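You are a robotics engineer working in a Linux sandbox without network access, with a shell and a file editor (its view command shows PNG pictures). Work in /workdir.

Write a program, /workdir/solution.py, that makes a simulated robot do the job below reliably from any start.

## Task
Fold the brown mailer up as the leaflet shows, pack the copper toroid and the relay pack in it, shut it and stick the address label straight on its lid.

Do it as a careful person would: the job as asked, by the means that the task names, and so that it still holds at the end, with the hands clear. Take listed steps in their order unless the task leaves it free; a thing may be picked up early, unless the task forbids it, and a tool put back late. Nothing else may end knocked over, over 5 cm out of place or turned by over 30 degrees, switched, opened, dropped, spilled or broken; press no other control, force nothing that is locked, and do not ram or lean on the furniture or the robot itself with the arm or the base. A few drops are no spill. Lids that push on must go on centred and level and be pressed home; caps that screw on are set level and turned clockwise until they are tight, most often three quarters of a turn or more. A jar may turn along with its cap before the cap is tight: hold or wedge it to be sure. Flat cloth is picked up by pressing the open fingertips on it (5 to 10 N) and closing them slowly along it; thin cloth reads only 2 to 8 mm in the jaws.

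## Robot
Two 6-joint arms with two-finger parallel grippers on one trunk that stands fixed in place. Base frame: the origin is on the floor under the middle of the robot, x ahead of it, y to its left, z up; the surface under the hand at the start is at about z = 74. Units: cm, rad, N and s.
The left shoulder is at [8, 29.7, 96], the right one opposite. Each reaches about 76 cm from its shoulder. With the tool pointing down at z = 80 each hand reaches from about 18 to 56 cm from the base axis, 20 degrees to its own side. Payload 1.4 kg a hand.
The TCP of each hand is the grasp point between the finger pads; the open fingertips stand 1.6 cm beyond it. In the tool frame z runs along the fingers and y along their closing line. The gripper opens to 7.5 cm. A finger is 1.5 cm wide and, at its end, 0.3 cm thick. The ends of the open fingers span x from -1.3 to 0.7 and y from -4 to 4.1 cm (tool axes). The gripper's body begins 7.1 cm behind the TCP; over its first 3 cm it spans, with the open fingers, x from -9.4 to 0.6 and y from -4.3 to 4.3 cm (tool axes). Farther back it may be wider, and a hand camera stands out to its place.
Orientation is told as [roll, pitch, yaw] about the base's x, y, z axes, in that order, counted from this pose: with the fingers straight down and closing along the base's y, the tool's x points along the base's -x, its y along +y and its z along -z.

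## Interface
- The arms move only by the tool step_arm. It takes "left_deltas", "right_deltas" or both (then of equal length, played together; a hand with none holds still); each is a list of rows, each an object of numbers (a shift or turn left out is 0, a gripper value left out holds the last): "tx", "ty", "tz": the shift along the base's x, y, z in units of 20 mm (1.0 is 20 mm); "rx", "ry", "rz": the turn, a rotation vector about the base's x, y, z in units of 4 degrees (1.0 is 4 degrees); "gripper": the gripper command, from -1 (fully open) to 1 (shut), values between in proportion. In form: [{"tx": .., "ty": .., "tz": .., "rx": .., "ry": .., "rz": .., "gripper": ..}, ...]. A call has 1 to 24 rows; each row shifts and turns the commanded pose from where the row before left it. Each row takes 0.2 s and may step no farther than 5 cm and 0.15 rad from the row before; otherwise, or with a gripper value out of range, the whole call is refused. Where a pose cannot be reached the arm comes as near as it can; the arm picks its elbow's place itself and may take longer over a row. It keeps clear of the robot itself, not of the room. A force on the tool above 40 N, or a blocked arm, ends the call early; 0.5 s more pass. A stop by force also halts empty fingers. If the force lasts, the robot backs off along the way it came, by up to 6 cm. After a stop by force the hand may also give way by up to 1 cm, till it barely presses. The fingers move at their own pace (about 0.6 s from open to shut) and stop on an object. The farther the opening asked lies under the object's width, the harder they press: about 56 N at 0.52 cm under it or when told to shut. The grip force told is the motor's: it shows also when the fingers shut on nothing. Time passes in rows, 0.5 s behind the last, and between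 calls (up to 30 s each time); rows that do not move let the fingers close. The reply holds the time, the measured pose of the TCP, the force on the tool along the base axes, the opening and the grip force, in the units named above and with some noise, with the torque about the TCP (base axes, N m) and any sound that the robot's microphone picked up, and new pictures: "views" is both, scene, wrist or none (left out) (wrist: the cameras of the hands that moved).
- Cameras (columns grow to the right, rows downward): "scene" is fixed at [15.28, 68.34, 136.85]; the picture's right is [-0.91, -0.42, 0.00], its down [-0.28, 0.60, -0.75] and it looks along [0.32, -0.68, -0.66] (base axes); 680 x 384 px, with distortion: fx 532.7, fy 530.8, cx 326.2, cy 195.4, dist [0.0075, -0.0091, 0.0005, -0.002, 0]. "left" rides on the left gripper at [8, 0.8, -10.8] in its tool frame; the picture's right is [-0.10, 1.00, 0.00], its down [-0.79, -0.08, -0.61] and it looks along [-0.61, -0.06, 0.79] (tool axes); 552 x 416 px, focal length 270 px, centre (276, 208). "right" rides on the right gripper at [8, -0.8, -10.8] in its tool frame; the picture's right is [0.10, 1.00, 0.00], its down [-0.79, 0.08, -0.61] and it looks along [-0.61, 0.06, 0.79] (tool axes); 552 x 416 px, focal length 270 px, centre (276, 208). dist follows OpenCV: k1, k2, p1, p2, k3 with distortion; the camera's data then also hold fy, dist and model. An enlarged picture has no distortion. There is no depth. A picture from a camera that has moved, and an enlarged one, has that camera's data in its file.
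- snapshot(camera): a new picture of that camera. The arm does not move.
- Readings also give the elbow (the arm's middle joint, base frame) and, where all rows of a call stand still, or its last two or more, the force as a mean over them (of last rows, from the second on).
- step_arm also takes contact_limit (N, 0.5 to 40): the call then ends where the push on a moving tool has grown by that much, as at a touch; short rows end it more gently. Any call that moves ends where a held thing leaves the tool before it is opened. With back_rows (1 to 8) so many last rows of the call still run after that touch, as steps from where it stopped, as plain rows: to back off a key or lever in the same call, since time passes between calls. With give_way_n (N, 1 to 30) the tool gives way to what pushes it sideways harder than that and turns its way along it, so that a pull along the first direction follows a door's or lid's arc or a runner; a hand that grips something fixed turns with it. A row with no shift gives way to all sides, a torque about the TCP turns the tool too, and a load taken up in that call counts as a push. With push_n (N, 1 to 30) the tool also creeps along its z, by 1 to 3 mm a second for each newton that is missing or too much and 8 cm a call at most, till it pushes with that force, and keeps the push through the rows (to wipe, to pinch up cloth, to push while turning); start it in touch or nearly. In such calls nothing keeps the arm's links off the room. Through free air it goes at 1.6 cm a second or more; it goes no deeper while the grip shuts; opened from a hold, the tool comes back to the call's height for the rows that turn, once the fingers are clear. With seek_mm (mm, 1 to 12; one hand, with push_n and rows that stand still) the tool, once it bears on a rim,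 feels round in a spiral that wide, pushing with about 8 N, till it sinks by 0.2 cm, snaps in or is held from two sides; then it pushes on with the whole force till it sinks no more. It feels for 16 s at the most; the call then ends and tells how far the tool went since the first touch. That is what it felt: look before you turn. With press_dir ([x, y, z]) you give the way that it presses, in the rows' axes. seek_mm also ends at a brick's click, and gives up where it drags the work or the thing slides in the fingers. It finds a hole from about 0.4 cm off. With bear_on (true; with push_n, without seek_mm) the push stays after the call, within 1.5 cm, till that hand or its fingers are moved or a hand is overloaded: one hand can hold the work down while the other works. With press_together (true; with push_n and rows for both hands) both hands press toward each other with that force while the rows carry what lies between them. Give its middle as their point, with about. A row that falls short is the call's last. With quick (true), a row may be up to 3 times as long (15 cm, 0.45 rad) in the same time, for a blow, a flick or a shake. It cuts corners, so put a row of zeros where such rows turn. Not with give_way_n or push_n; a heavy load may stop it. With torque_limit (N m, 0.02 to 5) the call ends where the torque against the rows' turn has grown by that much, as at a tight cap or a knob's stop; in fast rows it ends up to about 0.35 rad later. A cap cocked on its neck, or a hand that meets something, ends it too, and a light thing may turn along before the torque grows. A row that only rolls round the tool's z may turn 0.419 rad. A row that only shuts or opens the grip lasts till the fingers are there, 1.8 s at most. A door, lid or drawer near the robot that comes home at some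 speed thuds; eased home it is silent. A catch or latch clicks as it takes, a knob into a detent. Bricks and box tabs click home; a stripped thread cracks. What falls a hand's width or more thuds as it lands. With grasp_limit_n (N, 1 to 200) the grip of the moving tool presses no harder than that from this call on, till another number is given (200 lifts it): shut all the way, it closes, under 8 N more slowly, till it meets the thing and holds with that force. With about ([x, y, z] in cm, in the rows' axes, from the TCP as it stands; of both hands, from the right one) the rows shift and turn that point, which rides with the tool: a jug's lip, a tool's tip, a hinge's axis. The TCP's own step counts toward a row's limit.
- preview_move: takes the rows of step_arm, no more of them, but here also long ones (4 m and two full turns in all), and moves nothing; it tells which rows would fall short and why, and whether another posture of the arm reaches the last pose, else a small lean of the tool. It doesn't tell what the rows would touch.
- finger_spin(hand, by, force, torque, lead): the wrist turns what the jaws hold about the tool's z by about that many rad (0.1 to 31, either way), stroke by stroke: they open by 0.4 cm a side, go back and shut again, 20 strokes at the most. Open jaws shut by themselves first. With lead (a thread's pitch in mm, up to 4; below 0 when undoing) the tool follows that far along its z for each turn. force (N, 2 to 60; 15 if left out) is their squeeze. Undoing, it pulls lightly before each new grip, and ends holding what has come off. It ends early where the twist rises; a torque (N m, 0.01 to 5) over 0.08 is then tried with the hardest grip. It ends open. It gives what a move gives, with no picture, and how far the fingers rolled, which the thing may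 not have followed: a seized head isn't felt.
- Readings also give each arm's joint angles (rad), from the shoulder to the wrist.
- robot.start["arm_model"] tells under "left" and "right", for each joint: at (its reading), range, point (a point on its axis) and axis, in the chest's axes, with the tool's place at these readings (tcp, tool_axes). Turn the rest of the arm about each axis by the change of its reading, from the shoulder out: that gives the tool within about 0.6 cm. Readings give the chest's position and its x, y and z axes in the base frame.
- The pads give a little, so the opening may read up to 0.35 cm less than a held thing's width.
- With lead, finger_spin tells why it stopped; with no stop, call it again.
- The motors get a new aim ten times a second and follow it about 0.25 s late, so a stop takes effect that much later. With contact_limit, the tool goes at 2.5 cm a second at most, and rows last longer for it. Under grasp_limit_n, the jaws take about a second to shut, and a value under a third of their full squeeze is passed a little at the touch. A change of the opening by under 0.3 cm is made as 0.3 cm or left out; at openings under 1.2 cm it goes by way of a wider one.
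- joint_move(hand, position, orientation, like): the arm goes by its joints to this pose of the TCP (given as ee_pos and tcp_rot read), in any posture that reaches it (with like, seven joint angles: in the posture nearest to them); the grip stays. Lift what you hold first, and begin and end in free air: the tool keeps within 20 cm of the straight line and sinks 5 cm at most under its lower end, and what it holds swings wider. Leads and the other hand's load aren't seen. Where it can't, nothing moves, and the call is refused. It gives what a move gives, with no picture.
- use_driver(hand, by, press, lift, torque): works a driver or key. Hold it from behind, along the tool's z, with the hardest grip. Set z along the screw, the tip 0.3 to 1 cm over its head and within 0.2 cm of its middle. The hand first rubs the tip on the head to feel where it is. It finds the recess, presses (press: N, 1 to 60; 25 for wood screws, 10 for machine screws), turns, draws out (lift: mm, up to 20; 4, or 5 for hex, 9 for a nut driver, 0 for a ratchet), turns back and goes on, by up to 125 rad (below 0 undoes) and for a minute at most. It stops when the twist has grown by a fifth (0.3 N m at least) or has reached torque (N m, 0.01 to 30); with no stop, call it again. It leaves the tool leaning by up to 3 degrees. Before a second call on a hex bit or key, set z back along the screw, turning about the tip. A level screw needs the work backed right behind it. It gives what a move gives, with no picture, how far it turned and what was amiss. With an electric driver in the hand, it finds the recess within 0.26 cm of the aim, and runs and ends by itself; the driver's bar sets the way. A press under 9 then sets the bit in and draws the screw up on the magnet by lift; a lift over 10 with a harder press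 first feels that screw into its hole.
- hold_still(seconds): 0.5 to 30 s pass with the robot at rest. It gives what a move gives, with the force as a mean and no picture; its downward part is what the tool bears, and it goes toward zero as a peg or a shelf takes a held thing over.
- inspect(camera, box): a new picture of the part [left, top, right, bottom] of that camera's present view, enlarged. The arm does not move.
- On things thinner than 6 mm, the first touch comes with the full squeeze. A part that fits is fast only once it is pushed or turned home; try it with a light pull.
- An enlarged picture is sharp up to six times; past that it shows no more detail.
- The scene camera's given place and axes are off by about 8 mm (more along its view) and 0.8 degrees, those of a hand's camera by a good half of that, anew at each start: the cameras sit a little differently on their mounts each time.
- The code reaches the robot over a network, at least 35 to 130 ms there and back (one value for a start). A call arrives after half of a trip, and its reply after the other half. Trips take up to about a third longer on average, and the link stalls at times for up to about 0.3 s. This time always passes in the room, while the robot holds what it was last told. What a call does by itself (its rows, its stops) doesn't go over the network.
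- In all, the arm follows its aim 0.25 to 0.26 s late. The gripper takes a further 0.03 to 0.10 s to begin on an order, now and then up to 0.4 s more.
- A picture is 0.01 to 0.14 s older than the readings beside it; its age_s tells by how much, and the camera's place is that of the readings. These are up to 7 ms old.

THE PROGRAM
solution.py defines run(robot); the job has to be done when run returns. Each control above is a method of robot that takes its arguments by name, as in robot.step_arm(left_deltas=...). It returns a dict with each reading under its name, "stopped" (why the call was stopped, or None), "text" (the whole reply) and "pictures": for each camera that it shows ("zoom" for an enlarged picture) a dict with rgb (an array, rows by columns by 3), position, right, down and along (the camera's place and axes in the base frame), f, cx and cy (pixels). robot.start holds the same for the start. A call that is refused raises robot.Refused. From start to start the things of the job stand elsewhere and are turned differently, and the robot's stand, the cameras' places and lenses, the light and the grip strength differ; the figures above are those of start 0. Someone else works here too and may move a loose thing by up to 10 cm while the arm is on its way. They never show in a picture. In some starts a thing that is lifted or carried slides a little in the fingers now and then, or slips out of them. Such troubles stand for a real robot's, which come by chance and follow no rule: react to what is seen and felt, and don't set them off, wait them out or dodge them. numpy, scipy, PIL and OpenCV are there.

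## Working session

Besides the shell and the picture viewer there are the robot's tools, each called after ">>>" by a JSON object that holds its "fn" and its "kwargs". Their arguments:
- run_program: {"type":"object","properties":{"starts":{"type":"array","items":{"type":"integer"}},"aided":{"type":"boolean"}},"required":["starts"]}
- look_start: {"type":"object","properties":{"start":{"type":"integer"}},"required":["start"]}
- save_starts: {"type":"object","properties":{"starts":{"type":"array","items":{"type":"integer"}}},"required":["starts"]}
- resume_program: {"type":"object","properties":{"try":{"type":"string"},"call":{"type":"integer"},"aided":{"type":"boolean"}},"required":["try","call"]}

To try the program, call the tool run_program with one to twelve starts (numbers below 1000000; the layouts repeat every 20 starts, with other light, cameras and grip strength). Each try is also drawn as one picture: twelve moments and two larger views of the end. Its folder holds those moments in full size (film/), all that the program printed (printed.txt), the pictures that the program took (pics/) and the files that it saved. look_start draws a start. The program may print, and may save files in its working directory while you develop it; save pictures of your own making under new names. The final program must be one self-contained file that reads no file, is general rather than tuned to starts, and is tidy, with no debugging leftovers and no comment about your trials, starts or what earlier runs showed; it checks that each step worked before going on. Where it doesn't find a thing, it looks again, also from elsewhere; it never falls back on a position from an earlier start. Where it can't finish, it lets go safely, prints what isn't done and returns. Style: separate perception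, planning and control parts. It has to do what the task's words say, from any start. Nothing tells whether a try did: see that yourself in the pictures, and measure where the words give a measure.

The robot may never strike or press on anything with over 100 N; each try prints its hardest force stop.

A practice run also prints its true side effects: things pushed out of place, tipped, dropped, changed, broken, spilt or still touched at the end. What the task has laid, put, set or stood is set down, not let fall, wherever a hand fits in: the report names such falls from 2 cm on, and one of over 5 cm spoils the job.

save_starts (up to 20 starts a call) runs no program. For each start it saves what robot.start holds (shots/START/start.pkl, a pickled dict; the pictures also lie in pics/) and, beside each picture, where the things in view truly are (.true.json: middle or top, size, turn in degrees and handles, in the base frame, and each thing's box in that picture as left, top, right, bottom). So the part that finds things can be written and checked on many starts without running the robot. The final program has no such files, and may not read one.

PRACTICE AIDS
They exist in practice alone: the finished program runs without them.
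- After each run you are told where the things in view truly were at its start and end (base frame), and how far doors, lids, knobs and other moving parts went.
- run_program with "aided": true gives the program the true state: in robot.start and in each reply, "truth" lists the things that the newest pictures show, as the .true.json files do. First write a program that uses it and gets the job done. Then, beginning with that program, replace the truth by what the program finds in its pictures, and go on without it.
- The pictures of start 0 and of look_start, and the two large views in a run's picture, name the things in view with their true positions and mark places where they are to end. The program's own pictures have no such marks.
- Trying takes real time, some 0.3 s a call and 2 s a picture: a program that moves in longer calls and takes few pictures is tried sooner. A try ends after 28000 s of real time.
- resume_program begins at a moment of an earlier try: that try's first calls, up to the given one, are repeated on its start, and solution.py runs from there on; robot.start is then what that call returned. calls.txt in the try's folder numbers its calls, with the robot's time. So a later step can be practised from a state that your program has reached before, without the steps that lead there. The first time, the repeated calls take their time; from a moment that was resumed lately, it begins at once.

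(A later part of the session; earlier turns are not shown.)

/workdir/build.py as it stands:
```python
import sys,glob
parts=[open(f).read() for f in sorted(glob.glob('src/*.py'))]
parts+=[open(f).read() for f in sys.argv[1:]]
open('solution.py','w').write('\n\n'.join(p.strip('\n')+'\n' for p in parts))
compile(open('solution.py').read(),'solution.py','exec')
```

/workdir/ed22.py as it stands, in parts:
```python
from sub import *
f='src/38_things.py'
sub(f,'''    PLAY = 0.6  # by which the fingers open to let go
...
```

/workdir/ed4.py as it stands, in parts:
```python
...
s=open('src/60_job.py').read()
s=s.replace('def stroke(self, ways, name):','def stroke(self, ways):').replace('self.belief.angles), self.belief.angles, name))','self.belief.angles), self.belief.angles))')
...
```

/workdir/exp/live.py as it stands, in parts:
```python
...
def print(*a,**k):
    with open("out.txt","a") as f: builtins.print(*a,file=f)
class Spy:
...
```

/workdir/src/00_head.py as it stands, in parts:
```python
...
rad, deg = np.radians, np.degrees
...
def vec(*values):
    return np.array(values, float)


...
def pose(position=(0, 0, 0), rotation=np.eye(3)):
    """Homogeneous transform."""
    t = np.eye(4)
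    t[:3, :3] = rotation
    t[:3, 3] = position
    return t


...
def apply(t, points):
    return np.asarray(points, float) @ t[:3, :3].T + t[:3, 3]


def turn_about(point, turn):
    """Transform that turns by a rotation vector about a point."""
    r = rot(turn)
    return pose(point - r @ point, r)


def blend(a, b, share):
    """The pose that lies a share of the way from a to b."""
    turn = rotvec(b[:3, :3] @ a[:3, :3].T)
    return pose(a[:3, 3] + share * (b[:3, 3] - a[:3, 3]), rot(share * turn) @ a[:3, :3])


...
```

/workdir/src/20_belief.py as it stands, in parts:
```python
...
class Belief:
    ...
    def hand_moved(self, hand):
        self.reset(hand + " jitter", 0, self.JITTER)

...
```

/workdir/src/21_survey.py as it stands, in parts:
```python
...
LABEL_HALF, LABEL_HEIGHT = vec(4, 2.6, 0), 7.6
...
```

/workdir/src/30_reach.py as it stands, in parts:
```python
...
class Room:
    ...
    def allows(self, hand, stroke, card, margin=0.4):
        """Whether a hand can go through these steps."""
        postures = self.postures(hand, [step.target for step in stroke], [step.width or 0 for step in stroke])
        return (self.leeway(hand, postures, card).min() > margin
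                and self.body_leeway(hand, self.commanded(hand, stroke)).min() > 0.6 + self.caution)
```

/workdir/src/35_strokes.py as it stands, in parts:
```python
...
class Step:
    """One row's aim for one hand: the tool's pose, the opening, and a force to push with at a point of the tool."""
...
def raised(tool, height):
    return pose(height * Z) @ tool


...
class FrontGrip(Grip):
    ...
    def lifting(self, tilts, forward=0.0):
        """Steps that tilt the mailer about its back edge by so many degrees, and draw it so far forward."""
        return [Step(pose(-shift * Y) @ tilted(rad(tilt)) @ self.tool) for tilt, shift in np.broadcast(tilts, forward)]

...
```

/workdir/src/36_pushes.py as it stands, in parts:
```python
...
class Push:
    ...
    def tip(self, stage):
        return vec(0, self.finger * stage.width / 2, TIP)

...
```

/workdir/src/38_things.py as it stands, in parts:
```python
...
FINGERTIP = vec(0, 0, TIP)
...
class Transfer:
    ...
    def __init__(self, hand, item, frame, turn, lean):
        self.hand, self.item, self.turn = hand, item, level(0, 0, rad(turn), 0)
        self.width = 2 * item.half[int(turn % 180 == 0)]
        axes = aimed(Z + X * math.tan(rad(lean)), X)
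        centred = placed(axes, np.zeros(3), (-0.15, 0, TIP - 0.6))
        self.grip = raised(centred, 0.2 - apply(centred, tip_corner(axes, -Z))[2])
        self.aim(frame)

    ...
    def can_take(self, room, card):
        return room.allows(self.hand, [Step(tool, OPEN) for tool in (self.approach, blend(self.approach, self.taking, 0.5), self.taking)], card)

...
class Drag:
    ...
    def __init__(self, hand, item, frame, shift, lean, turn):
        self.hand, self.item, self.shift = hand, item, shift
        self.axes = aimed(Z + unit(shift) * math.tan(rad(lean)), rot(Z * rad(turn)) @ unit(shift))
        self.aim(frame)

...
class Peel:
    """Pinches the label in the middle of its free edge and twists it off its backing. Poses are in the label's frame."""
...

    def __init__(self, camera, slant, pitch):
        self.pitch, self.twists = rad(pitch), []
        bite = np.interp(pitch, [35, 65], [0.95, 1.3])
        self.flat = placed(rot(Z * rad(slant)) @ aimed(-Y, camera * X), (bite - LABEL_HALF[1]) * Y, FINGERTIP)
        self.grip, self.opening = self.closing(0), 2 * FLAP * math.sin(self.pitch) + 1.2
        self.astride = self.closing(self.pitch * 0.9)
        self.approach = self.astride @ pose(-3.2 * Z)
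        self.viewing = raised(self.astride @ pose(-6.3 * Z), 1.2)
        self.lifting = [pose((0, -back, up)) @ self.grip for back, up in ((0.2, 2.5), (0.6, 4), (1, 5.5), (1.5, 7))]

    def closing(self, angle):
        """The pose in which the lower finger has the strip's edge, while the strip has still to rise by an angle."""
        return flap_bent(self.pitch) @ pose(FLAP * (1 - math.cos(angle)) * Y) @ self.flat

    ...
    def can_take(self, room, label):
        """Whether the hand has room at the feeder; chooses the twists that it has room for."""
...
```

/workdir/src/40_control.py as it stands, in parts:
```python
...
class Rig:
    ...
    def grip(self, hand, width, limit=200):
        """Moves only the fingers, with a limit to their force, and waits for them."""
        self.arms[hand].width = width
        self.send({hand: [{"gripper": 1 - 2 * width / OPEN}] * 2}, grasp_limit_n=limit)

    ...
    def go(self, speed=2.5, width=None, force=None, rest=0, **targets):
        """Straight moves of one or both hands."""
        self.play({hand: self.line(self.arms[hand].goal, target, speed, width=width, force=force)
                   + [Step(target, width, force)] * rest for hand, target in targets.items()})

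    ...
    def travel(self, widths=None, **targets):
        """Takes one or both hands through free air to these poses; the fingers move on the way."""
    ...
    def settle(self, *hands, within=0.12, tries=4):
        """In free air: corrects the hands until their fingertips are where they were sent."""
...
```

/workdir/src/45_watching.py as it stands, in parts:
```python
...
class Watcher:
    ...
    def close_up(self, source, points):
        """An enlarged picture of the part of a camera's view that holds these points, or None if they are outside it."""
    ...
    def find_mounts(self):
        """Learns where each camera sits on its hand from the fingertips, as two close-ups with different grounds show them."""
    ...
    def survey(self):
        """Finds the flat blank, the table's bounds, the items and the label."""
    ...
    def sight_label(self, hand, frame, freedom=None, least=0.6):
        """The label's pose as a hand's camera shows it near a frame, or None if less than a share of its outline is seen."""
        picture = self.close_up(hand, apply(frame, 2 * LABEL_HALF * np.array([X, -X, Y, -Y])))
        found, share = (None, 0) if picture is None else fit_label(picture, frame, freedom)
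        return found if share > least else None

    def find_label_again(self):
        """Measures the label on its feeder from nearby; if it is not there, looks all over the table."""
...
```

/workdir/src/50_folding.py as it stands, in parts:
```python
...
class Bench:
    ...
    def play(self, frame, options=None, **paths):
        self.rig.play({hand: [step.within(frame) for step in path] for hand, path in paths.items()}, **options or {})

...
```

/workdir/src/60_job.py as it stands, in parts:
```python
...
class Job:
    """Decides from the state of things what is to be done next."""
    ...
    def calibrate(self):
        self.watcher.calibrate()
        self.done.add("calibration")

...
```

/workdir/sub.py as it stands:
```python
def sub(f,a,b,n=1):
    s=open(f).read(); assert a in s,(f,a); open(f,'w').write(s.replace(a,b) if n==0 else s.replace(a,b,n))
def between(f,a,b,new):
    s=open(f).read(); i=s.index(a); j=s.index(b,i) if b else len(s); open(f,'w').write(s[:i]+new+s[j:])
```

```bash
cd /workdir && python3 - <<'EOF'
from sub import sub
f='src/38_things.py'
sub(f,'def __init__(self, camera, slant, pitch):\n        self.pitch, self.twists','def __init__(self, camera, slant, pitch, along=0.0):\n        self.pitch, self.twists')
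sub(f,'(bite - LABEL_HALF[1]) * Y, FINGERTIP)','vec(along, bite - LABEL_HALF[1], 0), FINGERTIP)')
EOF
cat > exp/lab.py <<'EOF'
def variant():
    for i in range(100):
        try: os.close(os.open('/workdir/lock/%d'%i,os.O_CREAT|os.O_EXCL)); return i
        except FileExistsError: pass
def stick(job):
    w,b,rig=job.watcher,job.bench,job.rig
    v=variant(); w.find_label_again(); along=(0,2.3,0,-2.3)[v%4]
    kinds=[(c,s,p) for p in ((55,65,45),(65,55,45))[v//4%2] for s in (0,22,-22) for c in (1,-1)]
    k,plan=next(((k,p) for k in kinds for p in [Peel(*k,along)] if p.can_take(job.room,w.label)),(None,None))
    print('variant',v,'along',along,k)
    hand='right'
    rig.travel({hand: plan.opening}, **{hand: w.label @ plan.viewing}); rig.settle(hand, within=0.2, tries=2); job.belief.hand_moved(hand)
    label = w.sight_label(hand, w.label, "range")
    rig.go(speed=1.2, **{hand: label @ plan.approach}); rig.settle(hand, within=0.15, tries=3)
    rig.go(speed=0.6, **{hand: label @ plan.astride}); rig.settle(hand, within=0.22, tries=2)
    b.play(label, **{hand: [Step(plan.closing(plan.pitch / 2), max(1.5, plan.opening / 2))] * 3 + [Step(plan.grip, 0)] * 5})
    def pic(tag):
        p=w.close_up(hand,apply(label,1.3*LABEL_HALF*np.array([X,-X,Y,-Y]))); cv2.imwrite('l_%s.jpg'%tag,p.rgb[...,::-1]); t=rig.robot.fresh.get('address label',{}); print('   truth',t.get('centre'),t.get('yaw'),t.get('tilt'))
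    z0=b.tip(hand,label); print('pinched',z0,'plan',apply(plan.grip,FINGERTIP)); pic('0pinched')
    lifted=raised(plan.grip,1.3); sg=-np.sign(along) or 1
    ok=lambda t: job.room.allows(hand,[Step(label@t,0)],None)
    turn=lambda axis,d: turn_about(apply(plan.grip,FINGERTIP),axis*rad(d))@plan.grip
    shares=(0,0.25,0.5,0.7,0.85,1,1)
    tw=lambda axis,d,f=0: [Step(turn(axis,d*s),force=Z*f*s) for s in shares]
    side=lambda d: [Step(pose(X*d*s+Z*0.4*s)@plan.grip) for s in shares]
    z=plan.grip[:3,2]
    if along: seq=[('lift',tw(Y,0)),('outer up',tw(Y,17*sg)),('outer down',tw(Y,-17*sg)),('in',side(1.8*sg)),('out',side(-1.8*sg)),('up25',tw(Y,25*sg)),('down25',tw(Y,-25*sg))]
    elif v%4==0: seq=[('side+',side(1.8)),('side-',side(-1.8)),('roll+',tw(z,25)),('roll-',tw(z,-25)),('Y+',tw(Y,20)),('Y-',tw(Y,-20))]
    else: seq=[('roll+',tw(z,25)),('roll-',tw(z,-25)),('side+',side(1.8)),('side-',side(-1.8)),('Y+',tw(Y,20)),('Y-',tw(Y,-20))]
    for name,path in seq:
        if not ok(path[-1].target): print('  skip',name); continue
        b.play(label,**{hand:path}); t1=b.tip(hand,label)-z0; w1=rig.arms[hand].opening
        b.play(label,**{hand:[Step(blend(path[-1].target,lifted,s)) for s in (0.25,0.5,0.75,1)]})
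        t=b.tip(hand,label)-z0; print('  TRY',name,t1,'w',w1,'->',t)
        if t[2]>0.85: break
    else:
        pic('1end'); print('RESULT none'); b.play(label, **{hand: [Step(plan.astride @ pose(-back * Z), plan.opening) for back in (0, 0, 0, 0.5, 1, 2, 3.5, 5)]}); return
    b.play(label,**{hand:[Step(t) for t in plan.lifting[:2]]}); label=raised(label,4); pic('1end'); print('RESULT',name)
def run(robot):
    try:
        job=Job(Spy(robot)); job.watcher.find_mounts(); job.watcher.survey(); job.calibrate(); stick(job)
    except Exception: print('CRASH',traceback.format_exc()[-1500:])
EOF
rm -rf lock; mkdir -p lock; chmod 777 lock; python3 build.py exp/live.py exp/lab.py
```

```text
(no output)
```

>>> {"fn": "run_program", "kwargs": {"starts": [199,179,159,139,191,196,181,182,184,188,180,190], "aided": true}}

```text
start 199: the program ran to its end; ended at 106 s after 65 calls; force stops 0; side effects: none; picture: runs/141_start199/film.png
truly, at the start (base frame, cm): brown mailer middle [30.3, -0.6, 74.1], turned -69.0 degrees; copper toroid middle [32.9, 25.7, 74.8], turned -103.0 degrees; brown mailer inside top [30.7, -0.5, 74.3], turned -69.0 degrees; relay pack middle [41.0, 26.3, 74.8], turned -147.0 degrees; address label middle [34.3, -40.2, 81.6], turned -53.0 degrees; brown mailer left inner wall middle [24.0, 16.1, 74.1], turned to -0.0 degrees (shut 90.0, open 0.0); brown mailer left wall top middle [25.1, 13.2, 74.1], turned to -0.0 degrees (shut 90.0, open 0.0); brown mailer right front ear middle [27.3, -12.9, 74.1], turned to -0.0 degrees (shut 90.0, open 0.0); brown mailer left back ear middle [33.4, 11.7, 74.1], turned to 0.0 degrees (shut 90.0, open 0.0); brown mailer left outer wall middle [26.2, 10.3, 74.1], turned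 to -0.0 degrees (shut 90.0, open 0.0); brown mailer front wall middle [23.5, -3.2, 74.1], turned to 0.0 degrees (shut 90.0, open 0.0); brown mailer right outer wall middle [34.5, -11.5, 74.1], turned to -0.0 degrees (shut 90.0, open 0.0); brown mailer right wall top middle [35.6, -14.5, 74.1], turned to -0.0 degrees (shut 90.0, open 0.0); brown mailer left lid wing middle [40.5, 13.6, 74.1], turned to 0.0 degrees (shut 90.0, open 0.0); brown mailer left front ear middle [19.9, 6.6, 74.1], turned to -0.0 degrees (shut 90.0, open 0.0); brown mailer right inner wall middle [36.6, -17.3, 74.1], turned to -0.0 degrees (shut 90.0, open 0.0)
truly, at the end (base frame, cm): brown mailer middle [30.3, -0.6, 74.1], turned -69.0 degrees; copper toroid middle [32.9, 25.7, 74.8], turned -103.0 degrees; brown mailer inside top [30.7, -0.5, 74.3], turned -69.0 degrees; relay pack middle [41.0, 26.3, 74.8], turned -147.0 degrees; address label middle [34.2, -40.3, 81.5], turned -53.0 degrees; label feeder middle [38.8, -36.8, 77.7], turned -53.0 degrees; brown mailer left lid wing middle [40.5, 13.6, 74.1], turned to 0.0 degrees (shut 90.0, open 0.0); brown mailer left back ear middle [33.4, 11.7, 74.1], turned to 0.0 degrees (shut 90.0, open 0.0); brown mailer left inner wall middle [24.0, 16.1, 74.1], turned to -0.0 degrees (shut 90.0, open 0.0); brown mailer left wall top middle [25.1, 13.2, 74.1], turned to -0.0 degrees (shut 90.0, open 0.0); brown mailer right inner wall middle [36.6, -17.3, 74.1], turned to -0.0 degrees (shut 90.0, open 0.0); brown mailer left outer wall middle [26.2, 10.3, 74.1], turned to -0.0 degrees (shut 90.0, open 0.0); brown mailer right wall top middle [35.6, -14.5, 74.1], turned to -0.0 degrees (shut 90.0, open 0.0); brown mailer lid middle [44.0, 4.5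, 74.1], turned to -0.0 degrees (shut 90.0, open 0.0); brown mailer tuck flap middle [50.3, 6.9, 74.1], turned to -0.0 degrees (shut 90.0, open 0.0); brown mailer right front ear middle [27.3, -12.9, 74.1], turned to -0.0 degrees (shut 90.0, open 0.0)
truly, parts that move: brown mailer left inner wall turns from 90 (shut) to 0 (open) degrees: -0 at the start, -0 to -0 on the way, -0 at the end; brown mailer left wall top turns from 90 (shut) to 0 (open) degrees: -0 at the start, -0 to -0 on the way, -0 at the end; brown mailer right front ear turns from 90 (shut) to 0 (open) degrees: -0 at the start, -0 to -0 on the way, -0 at the end; brown mailer left back ear turns from 90 (shut) to 0 (open) degrees: 0 at the start, 0 to 0 on the way, 0 at the end; brown mailer left outer wall turns from 90 (shut) to 0 (open) degrees: -0 at the start, -0 to -0 on the way, -0 at the end; brown mailer front wall turns from 90 (shut) to 0 (open) degrees: 0 at the start, 0 to 0 on the way, 0 at the end; brown mailer right outer wall turns from 90 (shut) to 0 (open) degrees: -0 at the start, -0 to -0 on the way, -0 at the end; brown mailer right wall top turns from 90 (shut) to 0 (open) degrees: -0 at the start, -0 to -0 on the way, -0 at the end

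start 179: the program ran to its end; ended at 95 s after 64 calls; force stops 0; side effects: order label is still touched; picture: runs/141_start179/film.png
truly, at the start (base frame, cm): brown mailer middle [30.3, -0.6, 74.1], turned -69.0 degrees; copper toroid middle [32.9, 25.7, 74.8], turned -103.0 degrees; brown mailer inside top [30.7, -0.5, 74.3], turned -69.0 degrees; relay pack middle [41.0, 26.3, 74.8], turned -147.0 degrees; address label middle [34.3, -40.2, 81.6], turned -53.0 degrees; brown mailer right outer wall middle [34.5, -11.5, 74.1], turned to -0.0 degrees (shut 90.0, open 0.0); brown mailer right front ear middle [27.3, -12.9, 74.1], turned to -0.0 degrees (shut 90.0, open 0.0); brown mailer right wall top middle [35.6, -14.5, 74.1], turned to -0.0 degrees (shut 90.0, open 0.0); brown mailer right inner wall middle [36.6, -17.3, 74.1], turned to -0.0 degrees (shut 90.0, open 0.0); brown mailer right back ear middle [40.8, -7.9, 74.1], turned to 0.0 degrees (shut 90.0, open 0.0); brown mailer front wall middle [23.5, -3.2, 74.1], turned to 0.0 degrees (shut 90.0, open 0.0); brown mailer left wall top middle [25.1, 13.2, 74.1], turned to -0.0 degrees (shut 90.0, open 0.0); brown mailer left back ear middle [33.4, 11.7, 74.1], turned to 0.0 degrees (shut 90.0, open 0.0); brown mailer left inner wall middle [24.0, 16.1, 74.1], turned to -0.0 degrees (shut 90.0, open 0.0); brown mailer left outer wall middle [26.2, 10.3, 74.1], turned to -0.0 degrees (shut 90.0, open 0.0); brown mailer back wall middle [37.2, 2.0, 74.1], turned to -0.0 degrees (shut 90.0, open 0.0)
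truly, at the end (base frame, cm): brown mailer middle [30.3, -0.6, 74.1], turned -69.0 degrees; copper toroid middle [32.9, 25.7, 74.8], turned -103.0 degrees; relay pack middle [41.0, 26.3, 74.8], turned -147.0 degrees; address label middle [33.8, -40.7, 84.9], turned -56.0 degrees; label feeder middle [38.6, -36.8, 77.7], turned -54.0 degrees; brown mailer left lid wing middle [40.5, 13.6, 74.1], turned to 0.0 degrees (shut 90.0, open 0.0); brown mailer left back ear middle [33.4, 11.7, 74.1], turned to 0.0 degrees (shut 90.0, open 0.0); brown mailer left inner wall middle [24.0, 16.1, 74.1], turned to -0.0 degrees (shut 90.0, open 0.0); brown mailer left wall top middle [25.1, 13.2, 74.1], turned to -0.0 degrees (shut 90.0, open 0.0); brown mailer right inner wall middle [36.6, -17.3, 74.1], turned to -0.0 degrees (shut 90.0, open 0.0); brown mailer left outer wall middle [26.2, 10.3, 74.1], turned to -0.0 degrees (shut 90.0, open 0.0); brown mailer right wall top middle [35.6, -14.5, 74.1], turned to -0.0 degrees (shut 90.0, open 0.0); brown mailer lid middle [44.0, 4.5, 74.1], turned to -0.0 degrees (shut 90.0, open 0.0); brown mailer tuck flap middle [50.3, 6.9, 74.1], turned to -0.0 degrees (shut 90.0, open 0.0); brown mailer right front ear middle [27.3, -12.9, 74.1], turned to -0.0 degrees (shut 90.0, open 0.0); brown mailer back wall middle [37.2, 2.0, 74.1], turned to -0.0 degrees (shut 90.0, open 0.0)
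truly, parts that move: brown mailer right outer wall turns from 90 (shut) to 0 (open) degrees: -0 at the start, -0 to -0 on the way, -0 at the end; brown mailer right front ear turns from 90 (shut) to 0 (open) degrees: -0 at the start, -0 to -0 on the way, -0 at the end; brown mailer right wall top turns from 90 (shut) to 0 (open) degrees: -0 at the start, -0 to -0 on the way, -0 at the end; brown mailer right inner wall turns from 90 (shut) to 0 (open) degrees: -0 at the start, -0 to -0 on the way, -0 at the end; brown mailer right back ear turns from 90 (shut) to 0 (open) degrees: 0 at the start, 0 to 0 on the way, 0 at the end; brown mailer front wall turns from 90 (shut) to 0 (open) degrees: 0 at the start, 0 to 0 on the way, 0 at the end; brown mailer left wall top turns from 90 (shut) to 0 (open) degrees: -0 at the start, -0 to -0 on the way, -0 at the end; brown mailer left back ear turns from 90 (shut) to 0 (open) degrees: 0 at the start, 0 to 0 on the way, 0 at the end

start 159: the program ran to its end; ended at 87 s after 57 calls; force stops 0; side effects: order label is still touched; picture: runs/141_start159/film.png
truly, at the start (base frame, cm): brown mailer middle [30.3, -0.6, 74.1], turned -69.0 degrees; copper toroid middle [32.9, 25.7, 74.8], turned -103.0 degrees; brown mailer inside top [30.7, -0.5, 74.3], turned -69.0 degrees; relay pack middle [41.0, 26.3, 74.8], turned -147.0 degrees; address label middle [34.3, -40.2, 81.6], turned -53.0 degrees; brown mailer right outer wall middle [34.5, -11.5, 74.1], turned to -0.0 degrees (shut 90.0, open 0.0); brown mailer right front ear middle [27.3, -12.9, 74.1], turned to -0.0 degrees (shut 90.0, open 0.0); brown mailer right wall top middle [35.6, -14.5, 74.1], turned to -0.0 degrees (shut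 90.0, open 0.0); brown mailer left wall top middle [25.1, 13.2, 74.1], turned to -0.0 degrees (shut 90.0, open 0.0); brown mailer left inner wall middle [24.0, 16.1, 74.1], turned to -0.0 degrees (shut 90.0, open 0.0); brown mailer left back ear middle [33.4, 11.7, 74.1], turned to 0.0 degrees (shut 90.0, open 0.0); brown mailer left outer wall middle [26.2, 10.3, 74.1], turned to -0.0 degrees (shut 90.0, open 0.0); brown mailer right inner wall middle [36.6, -17.3, 74.1], turned to -0.0 degrees (shut 90.0, open 0.0); brown mailer right back ear middle [40.8, -7.9, 74.1], turned to 0.0 degrees (shut 90.0, open 0.0); brown mailer left lid wing middle [40.5, 13.6, 74.1], turned to 0.0 degrees (shut 90.0, open 0.0); brown mailer front wall middle [23.5, -3.2, 74.1], turned to 0.0 degrees (shut 90.0, open 0.0)
truly, at the end (base frame, cm): brown mailer middle [30.3, -0.6, 74.1], turned -69.0 degrees; copper toroid middle [32.9, 25.7, 74.8], turned -103.0 degrees; brown mailer inside top [30.7, -0.5, 74.3], turned -69.0 degrees; relay pack middle [41.0, 26.3, 74.8], turned -147.0 degrees; address label middle [34.2, -41.2, 85.4], turned -55.0 degrees; label feeder middle [38.8, -36.8, 77.7], turned -53.0 degrees; brown mailer left lid wing middle [40.5, 13.6, 74.1], turned to 0.0 degrees (shut 90.0, open 0.0); brown mailer right inner wall middle [36.6, -17.3, 74.1], turned to -0.0 degrees (shut 90.0, open 0.0); brown mailer left back ear middle [33.4, 11.7, 74.1], turned to 0.0 degrees (shut 90.0, open 0.0); brown mailer left inner wall middle [24.0, 16.1, 74.1], turned to -0.0 degrees (shut 90.0, open 0.0); brown mailer left wall top middle [25.1, 13.2, 74.1], turned to -0.0 degrees (shut 90.0, open 0.0); brown mailer right wall top middle [35.6, -14.5, 74.1], turned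 to -0.0 degrees (shut 90.0, open 0.0); brown mailer left outer wall middle [26.2, 10.3, 74.1], turned to -0.0 degrees (shut 90.0, open 0.0); brown mailer right front ear middle [27.3, -12.9, 74.1], turned to -0.0 degrees (shut 90.0, open 0.0); brown mailer right outer wall middle [34.5, -11.5, 74.1], turned to -0.0 degrees (shut 90.0, open 0.0); brown mailer lid middle [44.0, 4.5, 74.1], turned to -0.0 degrees (shut 90.0, open 0.0)
truly, parts that move: brown mailer right outer wall turns from 90 (shut) to 0 (open) degrees: -0 at the start, -0 to -0 on the way, -0 at the end; brown mailer right front ear turns from 90 (shut) to 0 (open) degrees: -0 at the start, -0 to -0 on the way, -0 at the end; brown mailer right wall top turns from 90 (shut) to 0 (open) degrees: -0 at the start, -0 to -0 on the way, -0 at the end; brown mailer left wall top turns from 90 (shut) to 0 (open) degrees: -0 at the start, -0 to -0 on the way, -0 at the end; brown mailer left inner wall turns from 90 (shut) to 0 (open) degrees: -0 at the start, -0 to -0 on the way, -0 at the end; brown mailer left back ear turns from 90 (shut) to 0 (open) degrees: 0 at the start, 0 to 0 on the way, 0 at the end; brown mailer left outer wall turns from 90 (shut) to 0 (open) degrees: -0 at the start, -0 to -0 on the way, -0 at the end; brown mailer right inner wall turns from 90 (shut) to 0 (open) degrees: -0 at the start, -0 to -0 on the way, -0 at the end

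start 139: the program ran to its end; ended at 95 s after 61 calls; force stops 0; side effects: order label is still touched; picture: runs/141_start139/film.png
truly, at the start (base frame, cm): brown mailer middle [30.3, -0.6, 74.1], turned -69.0 degrees; copper toroid middle [32.9, 25.7, 74.8], turned -103.0 degrees; brown mailer inside top [30.7, -0.5, 74.3], turned -69.0 degrees; relay pack middle [41.0, 26.3, 74.8], turned -147.0 degrees; address label middle [34.3, -40.2, 81.6], turned -53.0 degrees; brown mailer right outer wall middle [34.5, -11.5, 74.1], turned to -0.0 degrees (shut 90.0, open 0.0); brown mailer right front ear middle [27.3, -12.9, 74.1], turned to -0.0 degrees (shut 90.0, open 0.0); brown mailer right wall top middle [35.6, -14.5, 74.1], turned to -0.0 degrees (shut 90.0, open 0.0); brown mailer right inner wall middle [36.6, -17.3, 74.1], turned to -0.0 degrees (shut 90.0, open 0.0); brown mailer right back ear middle [40.8, -7.9, 74.1], turned to 0.0 degrees (shut 90.0, open 0.0); brown mailer front wall middle [23.5, -3.2, 74.1], turned to 0.0 degrees (shut 90.0, open 0.0); brown mailer back wall middle [37.2, 2.0, 74.1], turned to -0.0 degrees (shut 90.0, open 0.0); brown mailer left outer wall middle [26.2, 10.3, 74.1], turned to -0.0 degrees (shut 90.0, open 0.0); brown mailer left wall top middle [25.1, 13.2, 74.1], turned to -0.0 degrees (shut 90.0, open 0.0); brown mailer left inner wall middle [24.0, 16.1, 74.1], turned to -0.0 degrees (shut 90.0, open 0.0); brown mailer left front ear middle [19.9, 6.6, 74.1], turned to -0.0 degrees (shut 90.0, open 0.0)
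truly, at the end (base frame, cm): brown mailer middle [30.3, -0.6, 74.1], turned -69.0 degrees; copper toroid middle [32.9, 25.7, 74.8], turned -103.0 degrees; brown mailer inside top [30.7, -0.5, 74.3], turned -69.0 degrees; relay pack middle [41.0, 26.3, 74.8], turned -147.0 degrees; address label middle [33.5, -40.3, 86.2], turned -52.0 degrees; label feeder middle [38.6, -36.7, 77.7], turned -55.0 degrees; brown mailer left lid wing middle [40.5, 13.6, 74.1], turned to 0.0 degrees (shut 90.0, open 0.0); brown mailer left back ear middle [33.4, 11.7, 74.1], turned to 0.0 degrees (shut 90.0, open 0.0); brown mailer left inner wall middle [24.0, 16.1, 74.1], turned to -0.0 degrees (shut 90.0, open 0.0); brown mailer right inner wall middle [36.6, -17.3, 74.1], turned to -0.0 degrees (shut 90.0, open 0.0); brown mailer left wall top middle [25.1, 13.2, 74.1], turned to -0.0 degrees (shut 90.0, open 0.0); brown mailer left outer wall middle [26.2, 10.3, 74.1], turned to -0.0 degrees (shut 90.0, open 0.0); brown mailer right wall top middle [35.6, -14.5, 74.1], turned to -0.0 degrees (shut 90.0, open 0.0); brown mailer right front ear middle [27.3, -12.9, 74.1], turned to -0.0 degrees (shut 90.0, open 0.0); brown mailer lid middle [44.0, 4.5, 74.1], turned to -0.0 degrees (shut 90.0, open 0.0); brown mailer tuck flap middle [50.3, 6.9, 74.1], turned to -0.0 degrees (shut 90.0, open 0.0)
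truly, parts that move: brown mailer right outer wall turns from 90 (shut) to 0 (open) degrees: -0 at the start, -0 to -0 on the way, -0 at the end; brown mailer right front ear turns from 90 (shut) to 0 (open) degrees: -0 at the start, -0 to -0 on the way, -0 at the end; brown mailer right wall top turns from 90 (shut) to 0 (open) degrees: -0 at the start, -0 to -0 on the way, -0 at the end; brown mailer right inner wall turns from 90 (shut) to 0 (open) degrees: -0 at the start, -0 to -0 on the way, -0 at the end; brown mailer right back ear turns from 90 (shut) to 0 (open) degrees: 0 at the start, 0 to 0 on the way, 0 at the end; brown mailer front wall turns from 90 (shut) to 0 (open) degrees: 0 at the start, 0 to 0 on the way, 0 at the end; brown mailer back wall turns from 90 (shut) to 0 (open) degrees: -0 at the start, -0 to -0 on the way, -0 at the end; brown mailer left outer wall turns from 90 (shut) to 0 (open) degrees: -0 at the start, -0 to -0 on the way, -0 at the end

start 191: the program ran to its end; ended at 97 s after 61 calls; force stops 0; side effects: order label is still touched; picture: runs/141_start191/film.png
truly, at the start (base frame, cm): brown mailer middle [21.6, 0.2, 74.1], turned -94.0 degrees; copper toroid middle [52.8, 14.5, 74.8], turned -104.0 degrees; brown mailer inside top [22.0, 0.2, 74.3], turned -94.0 degrees; relay pack middle [43.4, 32.5, 74.8], turned -103.0 degrees; address label middle [43.9, -39.9, 81.6], turned -58.0 degrees; brown mailer left back ear middle [29.6, 10.0, 74.1], turned to 0.0 degrees (shut 90.0, open 0.0); brown mailer left lid wing middle [36.8, 8.7, 74.1], turned to 0.0 degrees (shut 90.0, open 0.0); brown mailer left wall top middle [22.8, 14.9, 74.1], turned to -0.0 degrees (shut 90.0, open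 0.0); brown mailer left outer wall middle [22.5, 11.8, 74.1], turned to -0.0 degrees (shut 90.0, open 0.0); brown mailer left inner wall middle [23.0, 18.0, 74.1], turned to -0.0 degrees (shut 90.0, open 0.0); brown mailer right back ear middle [28.0, -10.8, 74.1], turned to 0.0 degrees (shut 90.0, open 0.0); brown mailer right lid wing middle [35.4, -10.6, 74.1], turned to 0.0 degrees (shut 90.0, open 0.0); brown mailer back wall middle [29.0, -0.4, 74.1], turned to -0.0 degrees (shut 90.0, open 0.0); brown mailer right wall top middle [20.5, -14.6, 74.1], turned to -0.0 degrees (shut 90.0, open 0.0); brown mailer right inner wall middle [20.3, -17.6, 74.1], turned to -0.0 degrees (shut 90.0, open 0.0); brown mailer left front ear middle [15.3, 11.1, 74.1], turned to -0.0 degrees (shut 90.0, open 0.0)
truly, at the end (base frame, cm): brown mailer middle [21.6, 0.2, 74.1], turned -94.0 degrees; copper toroid middle [52.8, 14.5, 74.8], turned -104.0 degrees; brown mailer inside top [22.0, 0.2, 74.3], turned -94.0 degrees; relay pack middle [43.4, 32.5, 74.8], turned -103.0 degrees; address label middle [43.4, -40.2, 87.0], turned -65.0 degrees; label feeder middle [48.8, -36.9, 77.7], turned -58.0 degrees; brown mailer left inner wall middle [23.0, 18.0, 74.1], turned to -0.0 degrees (shut 90.0, open 0.0); brown mailer left wall top middle [22.8, 14.9, 74.1], turned to -0.0 degrees (shut 90.0, open 0.0); brown mailer left lid wing middle [36.8, 8.7, 74.1], turned to 0.0 degrees (shut 90.0, open 0.0); brown mailer left back ear middle [29.6, 10.0, 74.1], turned to 0.0 degrees (shut 90.0, open 0.0); brown mailer left outer wall middle [22.5, 11.8, 74.1], turned to -0.0 degrees (shut 90.0, open 0.0); brown mailer right lid wing middle [35.4, -10.6, 74.1], turned to 0.0 degrees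 (shut 90.0, open 0.0); brown mailer right inner wall middle [20.3, -17.6, 74.1], turned to -0.0 degrees (shut 90.0, open 0.0); brown mailer right back ear middle [28.0, -10.8, 74.1], turned to 0.0 degrees (shut 90.0, open 0.0); brown mailer right wall top middle [20.5, -14.6, 74.1], turned to -0.0 degrees (shut 90.0, open 0.0); brown mailer left front ear middle [15.3, 11.1, 74.1], turned to -0.0 degrees (shut 90.0, open 0.0)
truly, parts that move: brown mailer left back ear turns from 90 (shut) to 0 (open) degrees: 0 at the start, 0 to 0 on the way, 0 at the end; brown mailer left lid wing turns from 90 (shut) to 0 (open) degrees: 0 at the start, 0 to 0 on the way, 0 at the end; brown mailer left wall top turns from 90 (shut) to 0 (open) degrees: -0 at the start, -0 to -0 on the way, -0 at the end; brown mailer left outer wall turns from 90 (shut) to 0 (open) degrees: -0 at the start, -0 to -0 on the way, -0 at the end; brown mailer left inner wall turns from 90 (shut) to 0 (open) degrees: -0 at the start, -0 to -0 on the way, -0 at the end; brown mailer right back ear turns from 90 (shut) to 0 (open) degrees: 0 at the start, 0 to 0 on the way, 0 at the end; brown mailer right lid wing turns from 90 (shut) to 0 (open) degrees: 0 at the start, 0 to 0 on the way, 0 at the end; brown mailer back wall turns from 90 (shut) to 0 (open) degrees: -0 at the start, -0 to -0 on the way, -0 at the end

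start 196: the program ran to its end; ended at 90 s after 62 calls; force stops 0; side effects: order label is still touched; picture: runs/141_start196/film.png
truly, at the start (base frame, cm): brown mailer middle [23.1, -3.7, 74.1], turned -99.0 degrees; copper toroid middle [50.1, 19.9, 74.8], turned -89.0 degrees; brown mailer inside top [23.5, -3.7, 74.3], turned -99.0 degrees; relay pack middle [45.8, 32.9, 74.8], turned 64.0 degrees; address label middle [26.5, -45.5, 81.6], turned -69.0 degrees; brown mailer right back ear middle [28.7, -15.1, 74.1], turned to 0.0 degrees (shut 90.0, open 0.0); brown mailer left back ear middle [31.8, 5.6, 74.1], turned to 0.0 degrees (shut 90.0, open 0.0); brown mailer back wall middle [30.4, -4.8, 74.1], turned to -0.0 degrees (shut 90.0, open 0.0); brown mailer left wall top middle [25.4, 10.9, 74.1], turned to -0.0 degrees (shut 90.0, open 0.0); brown mailer right lid wing middle [36.0, -15.5, 74.1], turned to 0.0 degrees (shut 90.0, open 0.0); brown mailer left inner wall middle [25.8, 13.9, 74.1], turned to -0.0 degrees (shut 90.0, open 0.0); brown mailer left outer wall middle [24.9, 7.8, 74.1], turned to -0.0 degrees (shut 90.0, open 0.0); brown mailer lid middle [37.5, -5.9, 74.1], turned to -0.0 degrees (shut 90.0, open 0.0); brown mailer left lid wing middle [39.0, 3.7, 74.1], turned to 0.0 degrees (shut 90.0, open 0.0); brown mailer right outer wall middle [21.4, -15.2, 74.1], turned to -0.0 degrees (shut 90.0, open 0.0); brown mailer right wall top middle [20.9, -18.3, 74.1], turned to -0.0 degrees (shut 90.0, open 0.0)
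truly, at the end (base frame, cm): brown mailer middle [23.1, -3.7, 74.1], turned -99.0 degrees; copper toroid middle [50.1, 19.9, 74.8], turned -89.0 degrees; brown mailer inside top [23.5, -3.7, 74.3], turned -99.0 degrees; relay pack middle [45.8, 32.9, 74.8], turned 64.0 degrees; address label middle [25.4, -45.6, 84.6], turned -67.0 degrees; label feeder middle [31.8, -43.5, 77.7], turned -69.0 degrees; brown mailer left inner wall middle [25.8, 13.9, 74.1], turned to -0.0 degrees (shut 90.0, open 0.0); brown mailer left wall top middle [25.4, 10.9, 74.1], turned to -0.0 degrees (shut 90.0, open 0.0); brown mailer right inner wall middle [20.4, -21.3, 74.1], turned to -0.0 degrees (shut 90.0, open 0.0); brown mailer left outer wall middle [24.9, 7.8, 74.1], turned to -0.0 degrees (shut 90.0, open 0.0); brown mailer left back ear middle [31.8, 5.6, 74.1], turned to 0.0 degrees (shut 90.0, open 0.0); brown mailer right wall top middle [20.9, -18.3, 74.1], turned to -0.0 degrees (shut 90.0, open 0.0); brown mailer left lid wing middle [39.0, 3.7, 74.1], turned to 0.0 degrees (shut 90.0, open 0.0); brown mailer left front ear middle [17.6, 7.7, 74.1], turned to -0.0 degrees (shut 90.0, open 0.0); brown mailer right outer wall middle [21.4, -15.2, 74.1], turned to -0.0 degrees (shut 90.0, open 0.0); brown mailer right back ear middle [28.7, -15.1, 74.1], turned to 0.0 degrees (shut 90.0, open 0.0)
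truly, parts that move: brown mailer right back ear turns from 90 (shut) to 0 (open) degrees: 0 at the start, 0 to 0 on the way, 0 at the end; brown mailer left back ear turns from 90 (shut) to 0 (open) degrees: 0 at the start, 0 to 0 on the way, 0 at the end; brown mailer back wall turns from 90 (shut) to 0 (open) degrees: -0 at the start, -0 to -0 on the way, -0 at the end; brown mailer left wall top turns from 90 (shut) to 0 (open) degrees: -0 at the start, -0 to -0 on the way, -0 at the end; brown mailer right lid wing turns from 90 (shut) to 0 (open) degrees: 0 at the start, 0 to 0 on the way, 0 at the end; brown mailer left inner wall turns from 90 (shut) to 0 (open) degrees: -0 at the start, -0 to -0 on the way, -0 at the end; brown mailer left outer wall turns from 90 (shut) to 0 (open) degrees: -0 at the start, -0 to -0 on the way, -0 at the end; brown mailer lid turns from 90 (shut) to 0 (open) degrees: -0 at the start, -0 to -0 on the way, -0 at the end

start 181: the program ran to its end; ended at 91 s after 57 calls; force stops 0; side effects: order label is still touched; picture: runs/141_start181/film.png
truly, at the start (base frame, cm): brown mailer middle [36.0, -9.8, 74.1], turned 124.0 degrees; copper toroid middle [37.2, 8.5, 74.8], turned -155.0 degrees; brown mailer inside top [35.7, -10.0, 74.3], turned 124.0 degrees; relay pack middle [46.8, 29.0, 74.8], turned 97.0 degrees; address label middle [36.9, -48.6, 81.6], turned -89.0 degrees; brown mailer right inner wall middle [26.0, 4.9, 74.1], turned to 0.0 degrees (shut 90.0, open 0.0); brown mailer right wall top middle [27.7, 2.4, 74.1], turned to -0.0 degrees (shut 90.0, open 0.0); brown mailer right outer wall middle [29.5, -0.2, 74.1], turned to -0.0 degrees (shut 90.0, open 0.0);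 brown mailer left lid wing middle [29.5, -26.0, 74.1], turned to 0.0 degrees (shut 90.0, open 0.0); brown mailer left back ear middle [36.0, -22.5, 74.1], turned to 0.0 degrees (shut 90.0, open 0.0); brown mailer right front ear middle [36.1, 2.9, 74.1], turned to -0.0 degrees (shut 90.0, open 0.0); brown mailer right back ear middle [24.2, -5.2, 74.1], turned to 0.0 degrees (shut 90.0, open 0.0); brown mailer lid middle [24.0, -18.0, 74.1], turned to -0.0 degrees (shut 90.0, open 0.0); brown mailer back wall middle [30.0, -13.9, 74.1], turned to -0.0 degrees (shut 90.0, open 0.0); brown mailer left outer wall middle [42.6, -19.4, 74.1], turned to -0.0 degrees (shut 90.0, open 0.0); brown mailer left wall top middle [44.4, -22.0, 74.1], turned to -0.0 degrees (shut 90.0, open 0.0)
truly, at the end (base frame, cm): brown mailer middle [36.0, -9.8, 74.1], turned 124.0 degrees; copper toroid middle [37.2, 8.5, 74.8], turned -155.0 degrees; brown mailer inside top [35.7, -10.0, 74.3], turned 124.0 degrees; relay pack middle [46.8, 29.0, 74.8], turned 97.0 degrees; address label middle [36.0, -48.8, 85.3], turned -88.0 degrees; label feeder middle [42.1, -48.5, 77.7], turned -90.0 degrees; brown mailer left lid wing middle [29.5, -26.0, 74.1], turned to 0.0 degrees (shut 90.0, open 0.0); brown mailer left back ear middle [36.0, -22.5, 74.1], turned to 0.0 degrees (shut 90.0, open 0.0); brown mailer left inner wall middle [46.1, -24.5, 74.1], turned to -0.0 degrees (shut 90.0, open 0.0); brown mailer left wall top middle [44.4, -22.0, 74.1], turned to -0.0 degrees (shut 90.0, open 0.0); brown mailer right inner wall middle [26.0, 4.9, 74.1], turned to 0.0 degrees (shut 90.0, open 0.0); brown mailer right front ear middle [36.1, 2.9, 74.1], turned to -0.0 degrees (shut 90.0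, open 0.0); brown mailer left outer wall middle [42.6, -19.4, 74.1], turned to -0.0 degrees (shut 90.0, open 0.0); brown mailer tuck flap middle [18.4, -21.8, 74.1], turned to -0.0 degrees (shut 90.0, open 0.0); brown mailer lid middle [24.0, -18.0, 74.1], turned to -0.0 degrees (shut 90.0, open 0.0); brown mailer back wall middle [30.0, -13.9, 74.1], turned to -0.0 degrees (shut 90.0, open 0.0)
truly, parts that move: brown mailer right inner wall turns from 90 (shut) to 0 (open) degrees: 0 at the start, 0 to 0 on the way, 0 at the end; brown mailer right wall top turns from 90 (shut) to 0 (open) degrees: -0 at the start, -0 to -0 on the way, -0 at the end; brown mailer right outer wall turns from 90 (shut) to 0 (open) degrees: -0 at the start, -0 to -0 on the way, -0 at the end; brown mailer left lid wing turns from 90 (shut) to 0 (open) degrees: 0 at the start, 0 to 0 on the way, 0 at the end; brown mailer left back ear turns from 90 (shut) to 0 (open) degrees: 0 at the start, 0 to 0 on the way, 0 at the end; brown mailer right front ear turns from 90 (shut) to 0 (open) degrees: -0 at the start, -0 to -0 on the way, -0 at the end; brown mailer right back ear turns from 90 (shut) to 0 (open) degrees: 0 at the start, 0 to 0 on the way, 0 at the end; brown mailer lid turns from 90 (shut) to 0 (open) degrees: -0 at the start, -0 to -0 on the way, -0 at the end

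start 182: the program ran to its end; ended at 99 s after 63 calls; force stops 0; side effects: none; picture: runs/141_start182/film.png
truly, at the start (base frame, cm): brown mailer middle [45.6, 7.0, 74.1], turned 89.0 degrees; copper toroid middle [28.5, 27.8, 74.8], turned -85.0 degrees; brown mailer inside top [45.2, 7.0, 74.3], turned 89.0 degrees; relay pack middle [51.6, 34.6, 74.8], turned 172.0 degrees; address label middle [26.8, -36.8, 81.6], turned -93.0 degrees; brown mailer left lid wing middle [30.9, -2.4, 74.1], turned to 0.0 degrees (shut 90.0, open 0.0); brown mailer right back ear middle [38.6, 17.6, 74.1], turned to 0.0 degrees (shut 90.0, open 0.0); brown mailer right lid wing middle [31.3, 17.0, 74.1], turned to 0.0 degrees (shut 90.0, open 0.0); brown mailer right inner wall middle [46.0, 24.9, 74.1], turned to -0.0 degrees (shut 90.0, open 0.0); brown mailer right wall top middle [45.9, 21.8, 74.1], turned to -0.0 degrees (shut 90.0, open 0.0); brown mailer right outer wall middle [45.8, 18.7, 74.1], turned to -0.0 degrees (shut 90.0, open 0.0); brown mailer left back ear middle [38.2, -3.3, 74.1], turned to 0.0 degrees (shut 90.0, open 0.0); brown mailer tuck flap middle [24.2, 7.5, 74.1], turned to -0.0 degrees (shut 90.0, open 0.0); brown mailer lid middle [31.0, 7.3, 74.1], turned to -0.0 degrees (shut 90.0, open 0.0); brown mailer back wall middle [38.2, 7.2, 74.1], turned to -0.0 degrees (shut 90.0, open 0.0); brown mailer right front ear middle [53.0, 17.3, 74.1], turned to -0.0 degrees (shut 90.0, open 0.0)
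truly, at the end (base frame, cm): brown mailer middle [45.6, 7.0, 74.1], turned 89.0 degrees; copper toroid middle [28.5, 27.8, 74.8], turned -85.0 degrees; brown mailer inside top [45.2, 7.0, 74.3], turned 89.0 degrees; relay pack middle [51.6, 34.6, 74.8], turned 172.0 degrees; address label middle [26.7, -36.9, 81.6], turned -93.0 degrees; label feeder middle [32.4, -37.2, 77.7], turned -93.0 degrees; brown mailer right inner wall middle [46.0, 24.9, 74.1], turned to -0.0 degrees (shut 90.0, open 0.0); brown mailer right back ear middle [38.6, 17.6, 74.1], turned to 0.0 degrees (shut 90.0, open 0.0); brown mailer right wall top middle [45.9, 21.8, 74.1], turned to -0.0 degrees (shut 90.0, open 0.0); brown mailer right lid wing middle [31.3, 17.0, 74.1], turned to 0.0 degrees (shut 90.0, open 0.0); brown mailer right outer wall middle [45.8, 18.7, 74.1], turned to -0.0 degrees (shut 90.0, open 0.0); brown mailer right front ear middle [53.0, 17.3, 74.1], turned to -0.0 degrees (shut 90.0, open 0.0); brown mailer back wall middle [38.2, 7.2, 74.1], turned to -0.0 degrees (shut 90.0, open 0.0); brown mailer lid middle [31.0, 7.3, 74.1], turned to -0.0 degrees (shut 90.0, open 0.0); brown mailer tuck flap middle [24.2, 7.5, 74.1], turned to -0.0 degrees (shut 90.0, open 0.0); brown mailer front wall middle [52.9, 6.9, 74.1], turned to 0.0 degrees (shut 90.0, open 0.0)
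truly, parts that move: brown mailer left lid wing turns from 90 (shut) to 0 (open) degrees: 0 at the start, 0 to 0 on the way, 0 at the end; brown mailer right back ear turns from 90 (shut) to 0 (open) degrees: 0 at the start, 0 to 0 on the way, 0 at the end; brown mailer right lid wing turns from 90 (shut) to 0 (open) degrees: 0 at the start, 0 to 0 on the way, 0 at the end; brown mailer right inner wall turns from 90 (shut) to 0 (open) degrees: -0 at the start, -0 to -0 on the way, -0 at the end; brown mailer right wall top turns from 90 (shut) to 0 (open) degrees: -0 at the start, -0 to -0 on the way, -0 at the end; brown mailer right outer wall turns from 90 (shut) to 0 (open) degrees: -0 at the start, -0 to -0 on the way, -0 at the end; brown mailer left back ear turns from 90 (shut) to 0 (open) degrees: 0 at the start, 0 to 0 on the way, 0 at the end; brown mailer tuck flap turns from 90 (shut) to 0 (open) degrees: -0 at the start, -0 to -0 on the way, -0 at the end

start 184: the program ran to its end; ended at 108 s after 65 calls; force stops 0; side effects: none; picture: runs/141_start184/film.png
truly, at the start (base frame, cm): brown mailer middle [28.0, 1.7, 74.1], turned -69.0 degrees; copper toroid middle [41.0, 26.7, 74.8], turned -108.0 degrees; brown mailer inside top [28.4, 1.8, 74.3], turned -69.0 degrees; relay pack middle [39.5, 42.8, 74.8], turned -5.0 degrees; address label middle [45.9, -28.6, 81.6], turned -71.0 degrees; brown mailer front wall middle [21.2, -1.0, 74.1], turned to 0.0 degrees (shut 90.0, open 0.0); brown mailer right front ear middle [25.1, -10.7, 74.1], turned to -0.0 degrees (shut 90.0, open 0.0); brown mailer right outer wall middle [32.2, -9.2, 74.1], turned to -0.0 degrees (shut 90.0, open 0.0); brown mailer back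 wall middle [34.8, 4.3, 74.1], turned to -0.0 degrees (shut 90.0, open 0.0); brown mailer left inner wall middle [21.5, 18.3, 74.1], turned to -0.0 degrees (shut 90.0, open 0.0); brown mailer left back ear middle [30.9, 14.0, 74.1], turned to 0.0 degrees (shut 90.0, open 0.0); brown mailer left lid wing middle [38.0, 16.0, 74.1], turned to 0.0 degrees (shut 90.0, open 0.0); brown mailer right wall top middle [33.3, -12.1, 74.1], turned to -0.0 degrees (shut 90.0, open 0.0); brown mailer right back ear middle [38.5, -5.5, 74.1], turned to 0.0 degrees (shut 90.0, open 0.0); brown mailer left wall top middle [22.6, 15.5, 74.1], turned to -0.0 degrees (shut 90.0, open 0.0); brown mailer left front ear middle [17.5, 8.8, 74.1], turned to -0.0 degrees (shut 90.0, open 0.0)
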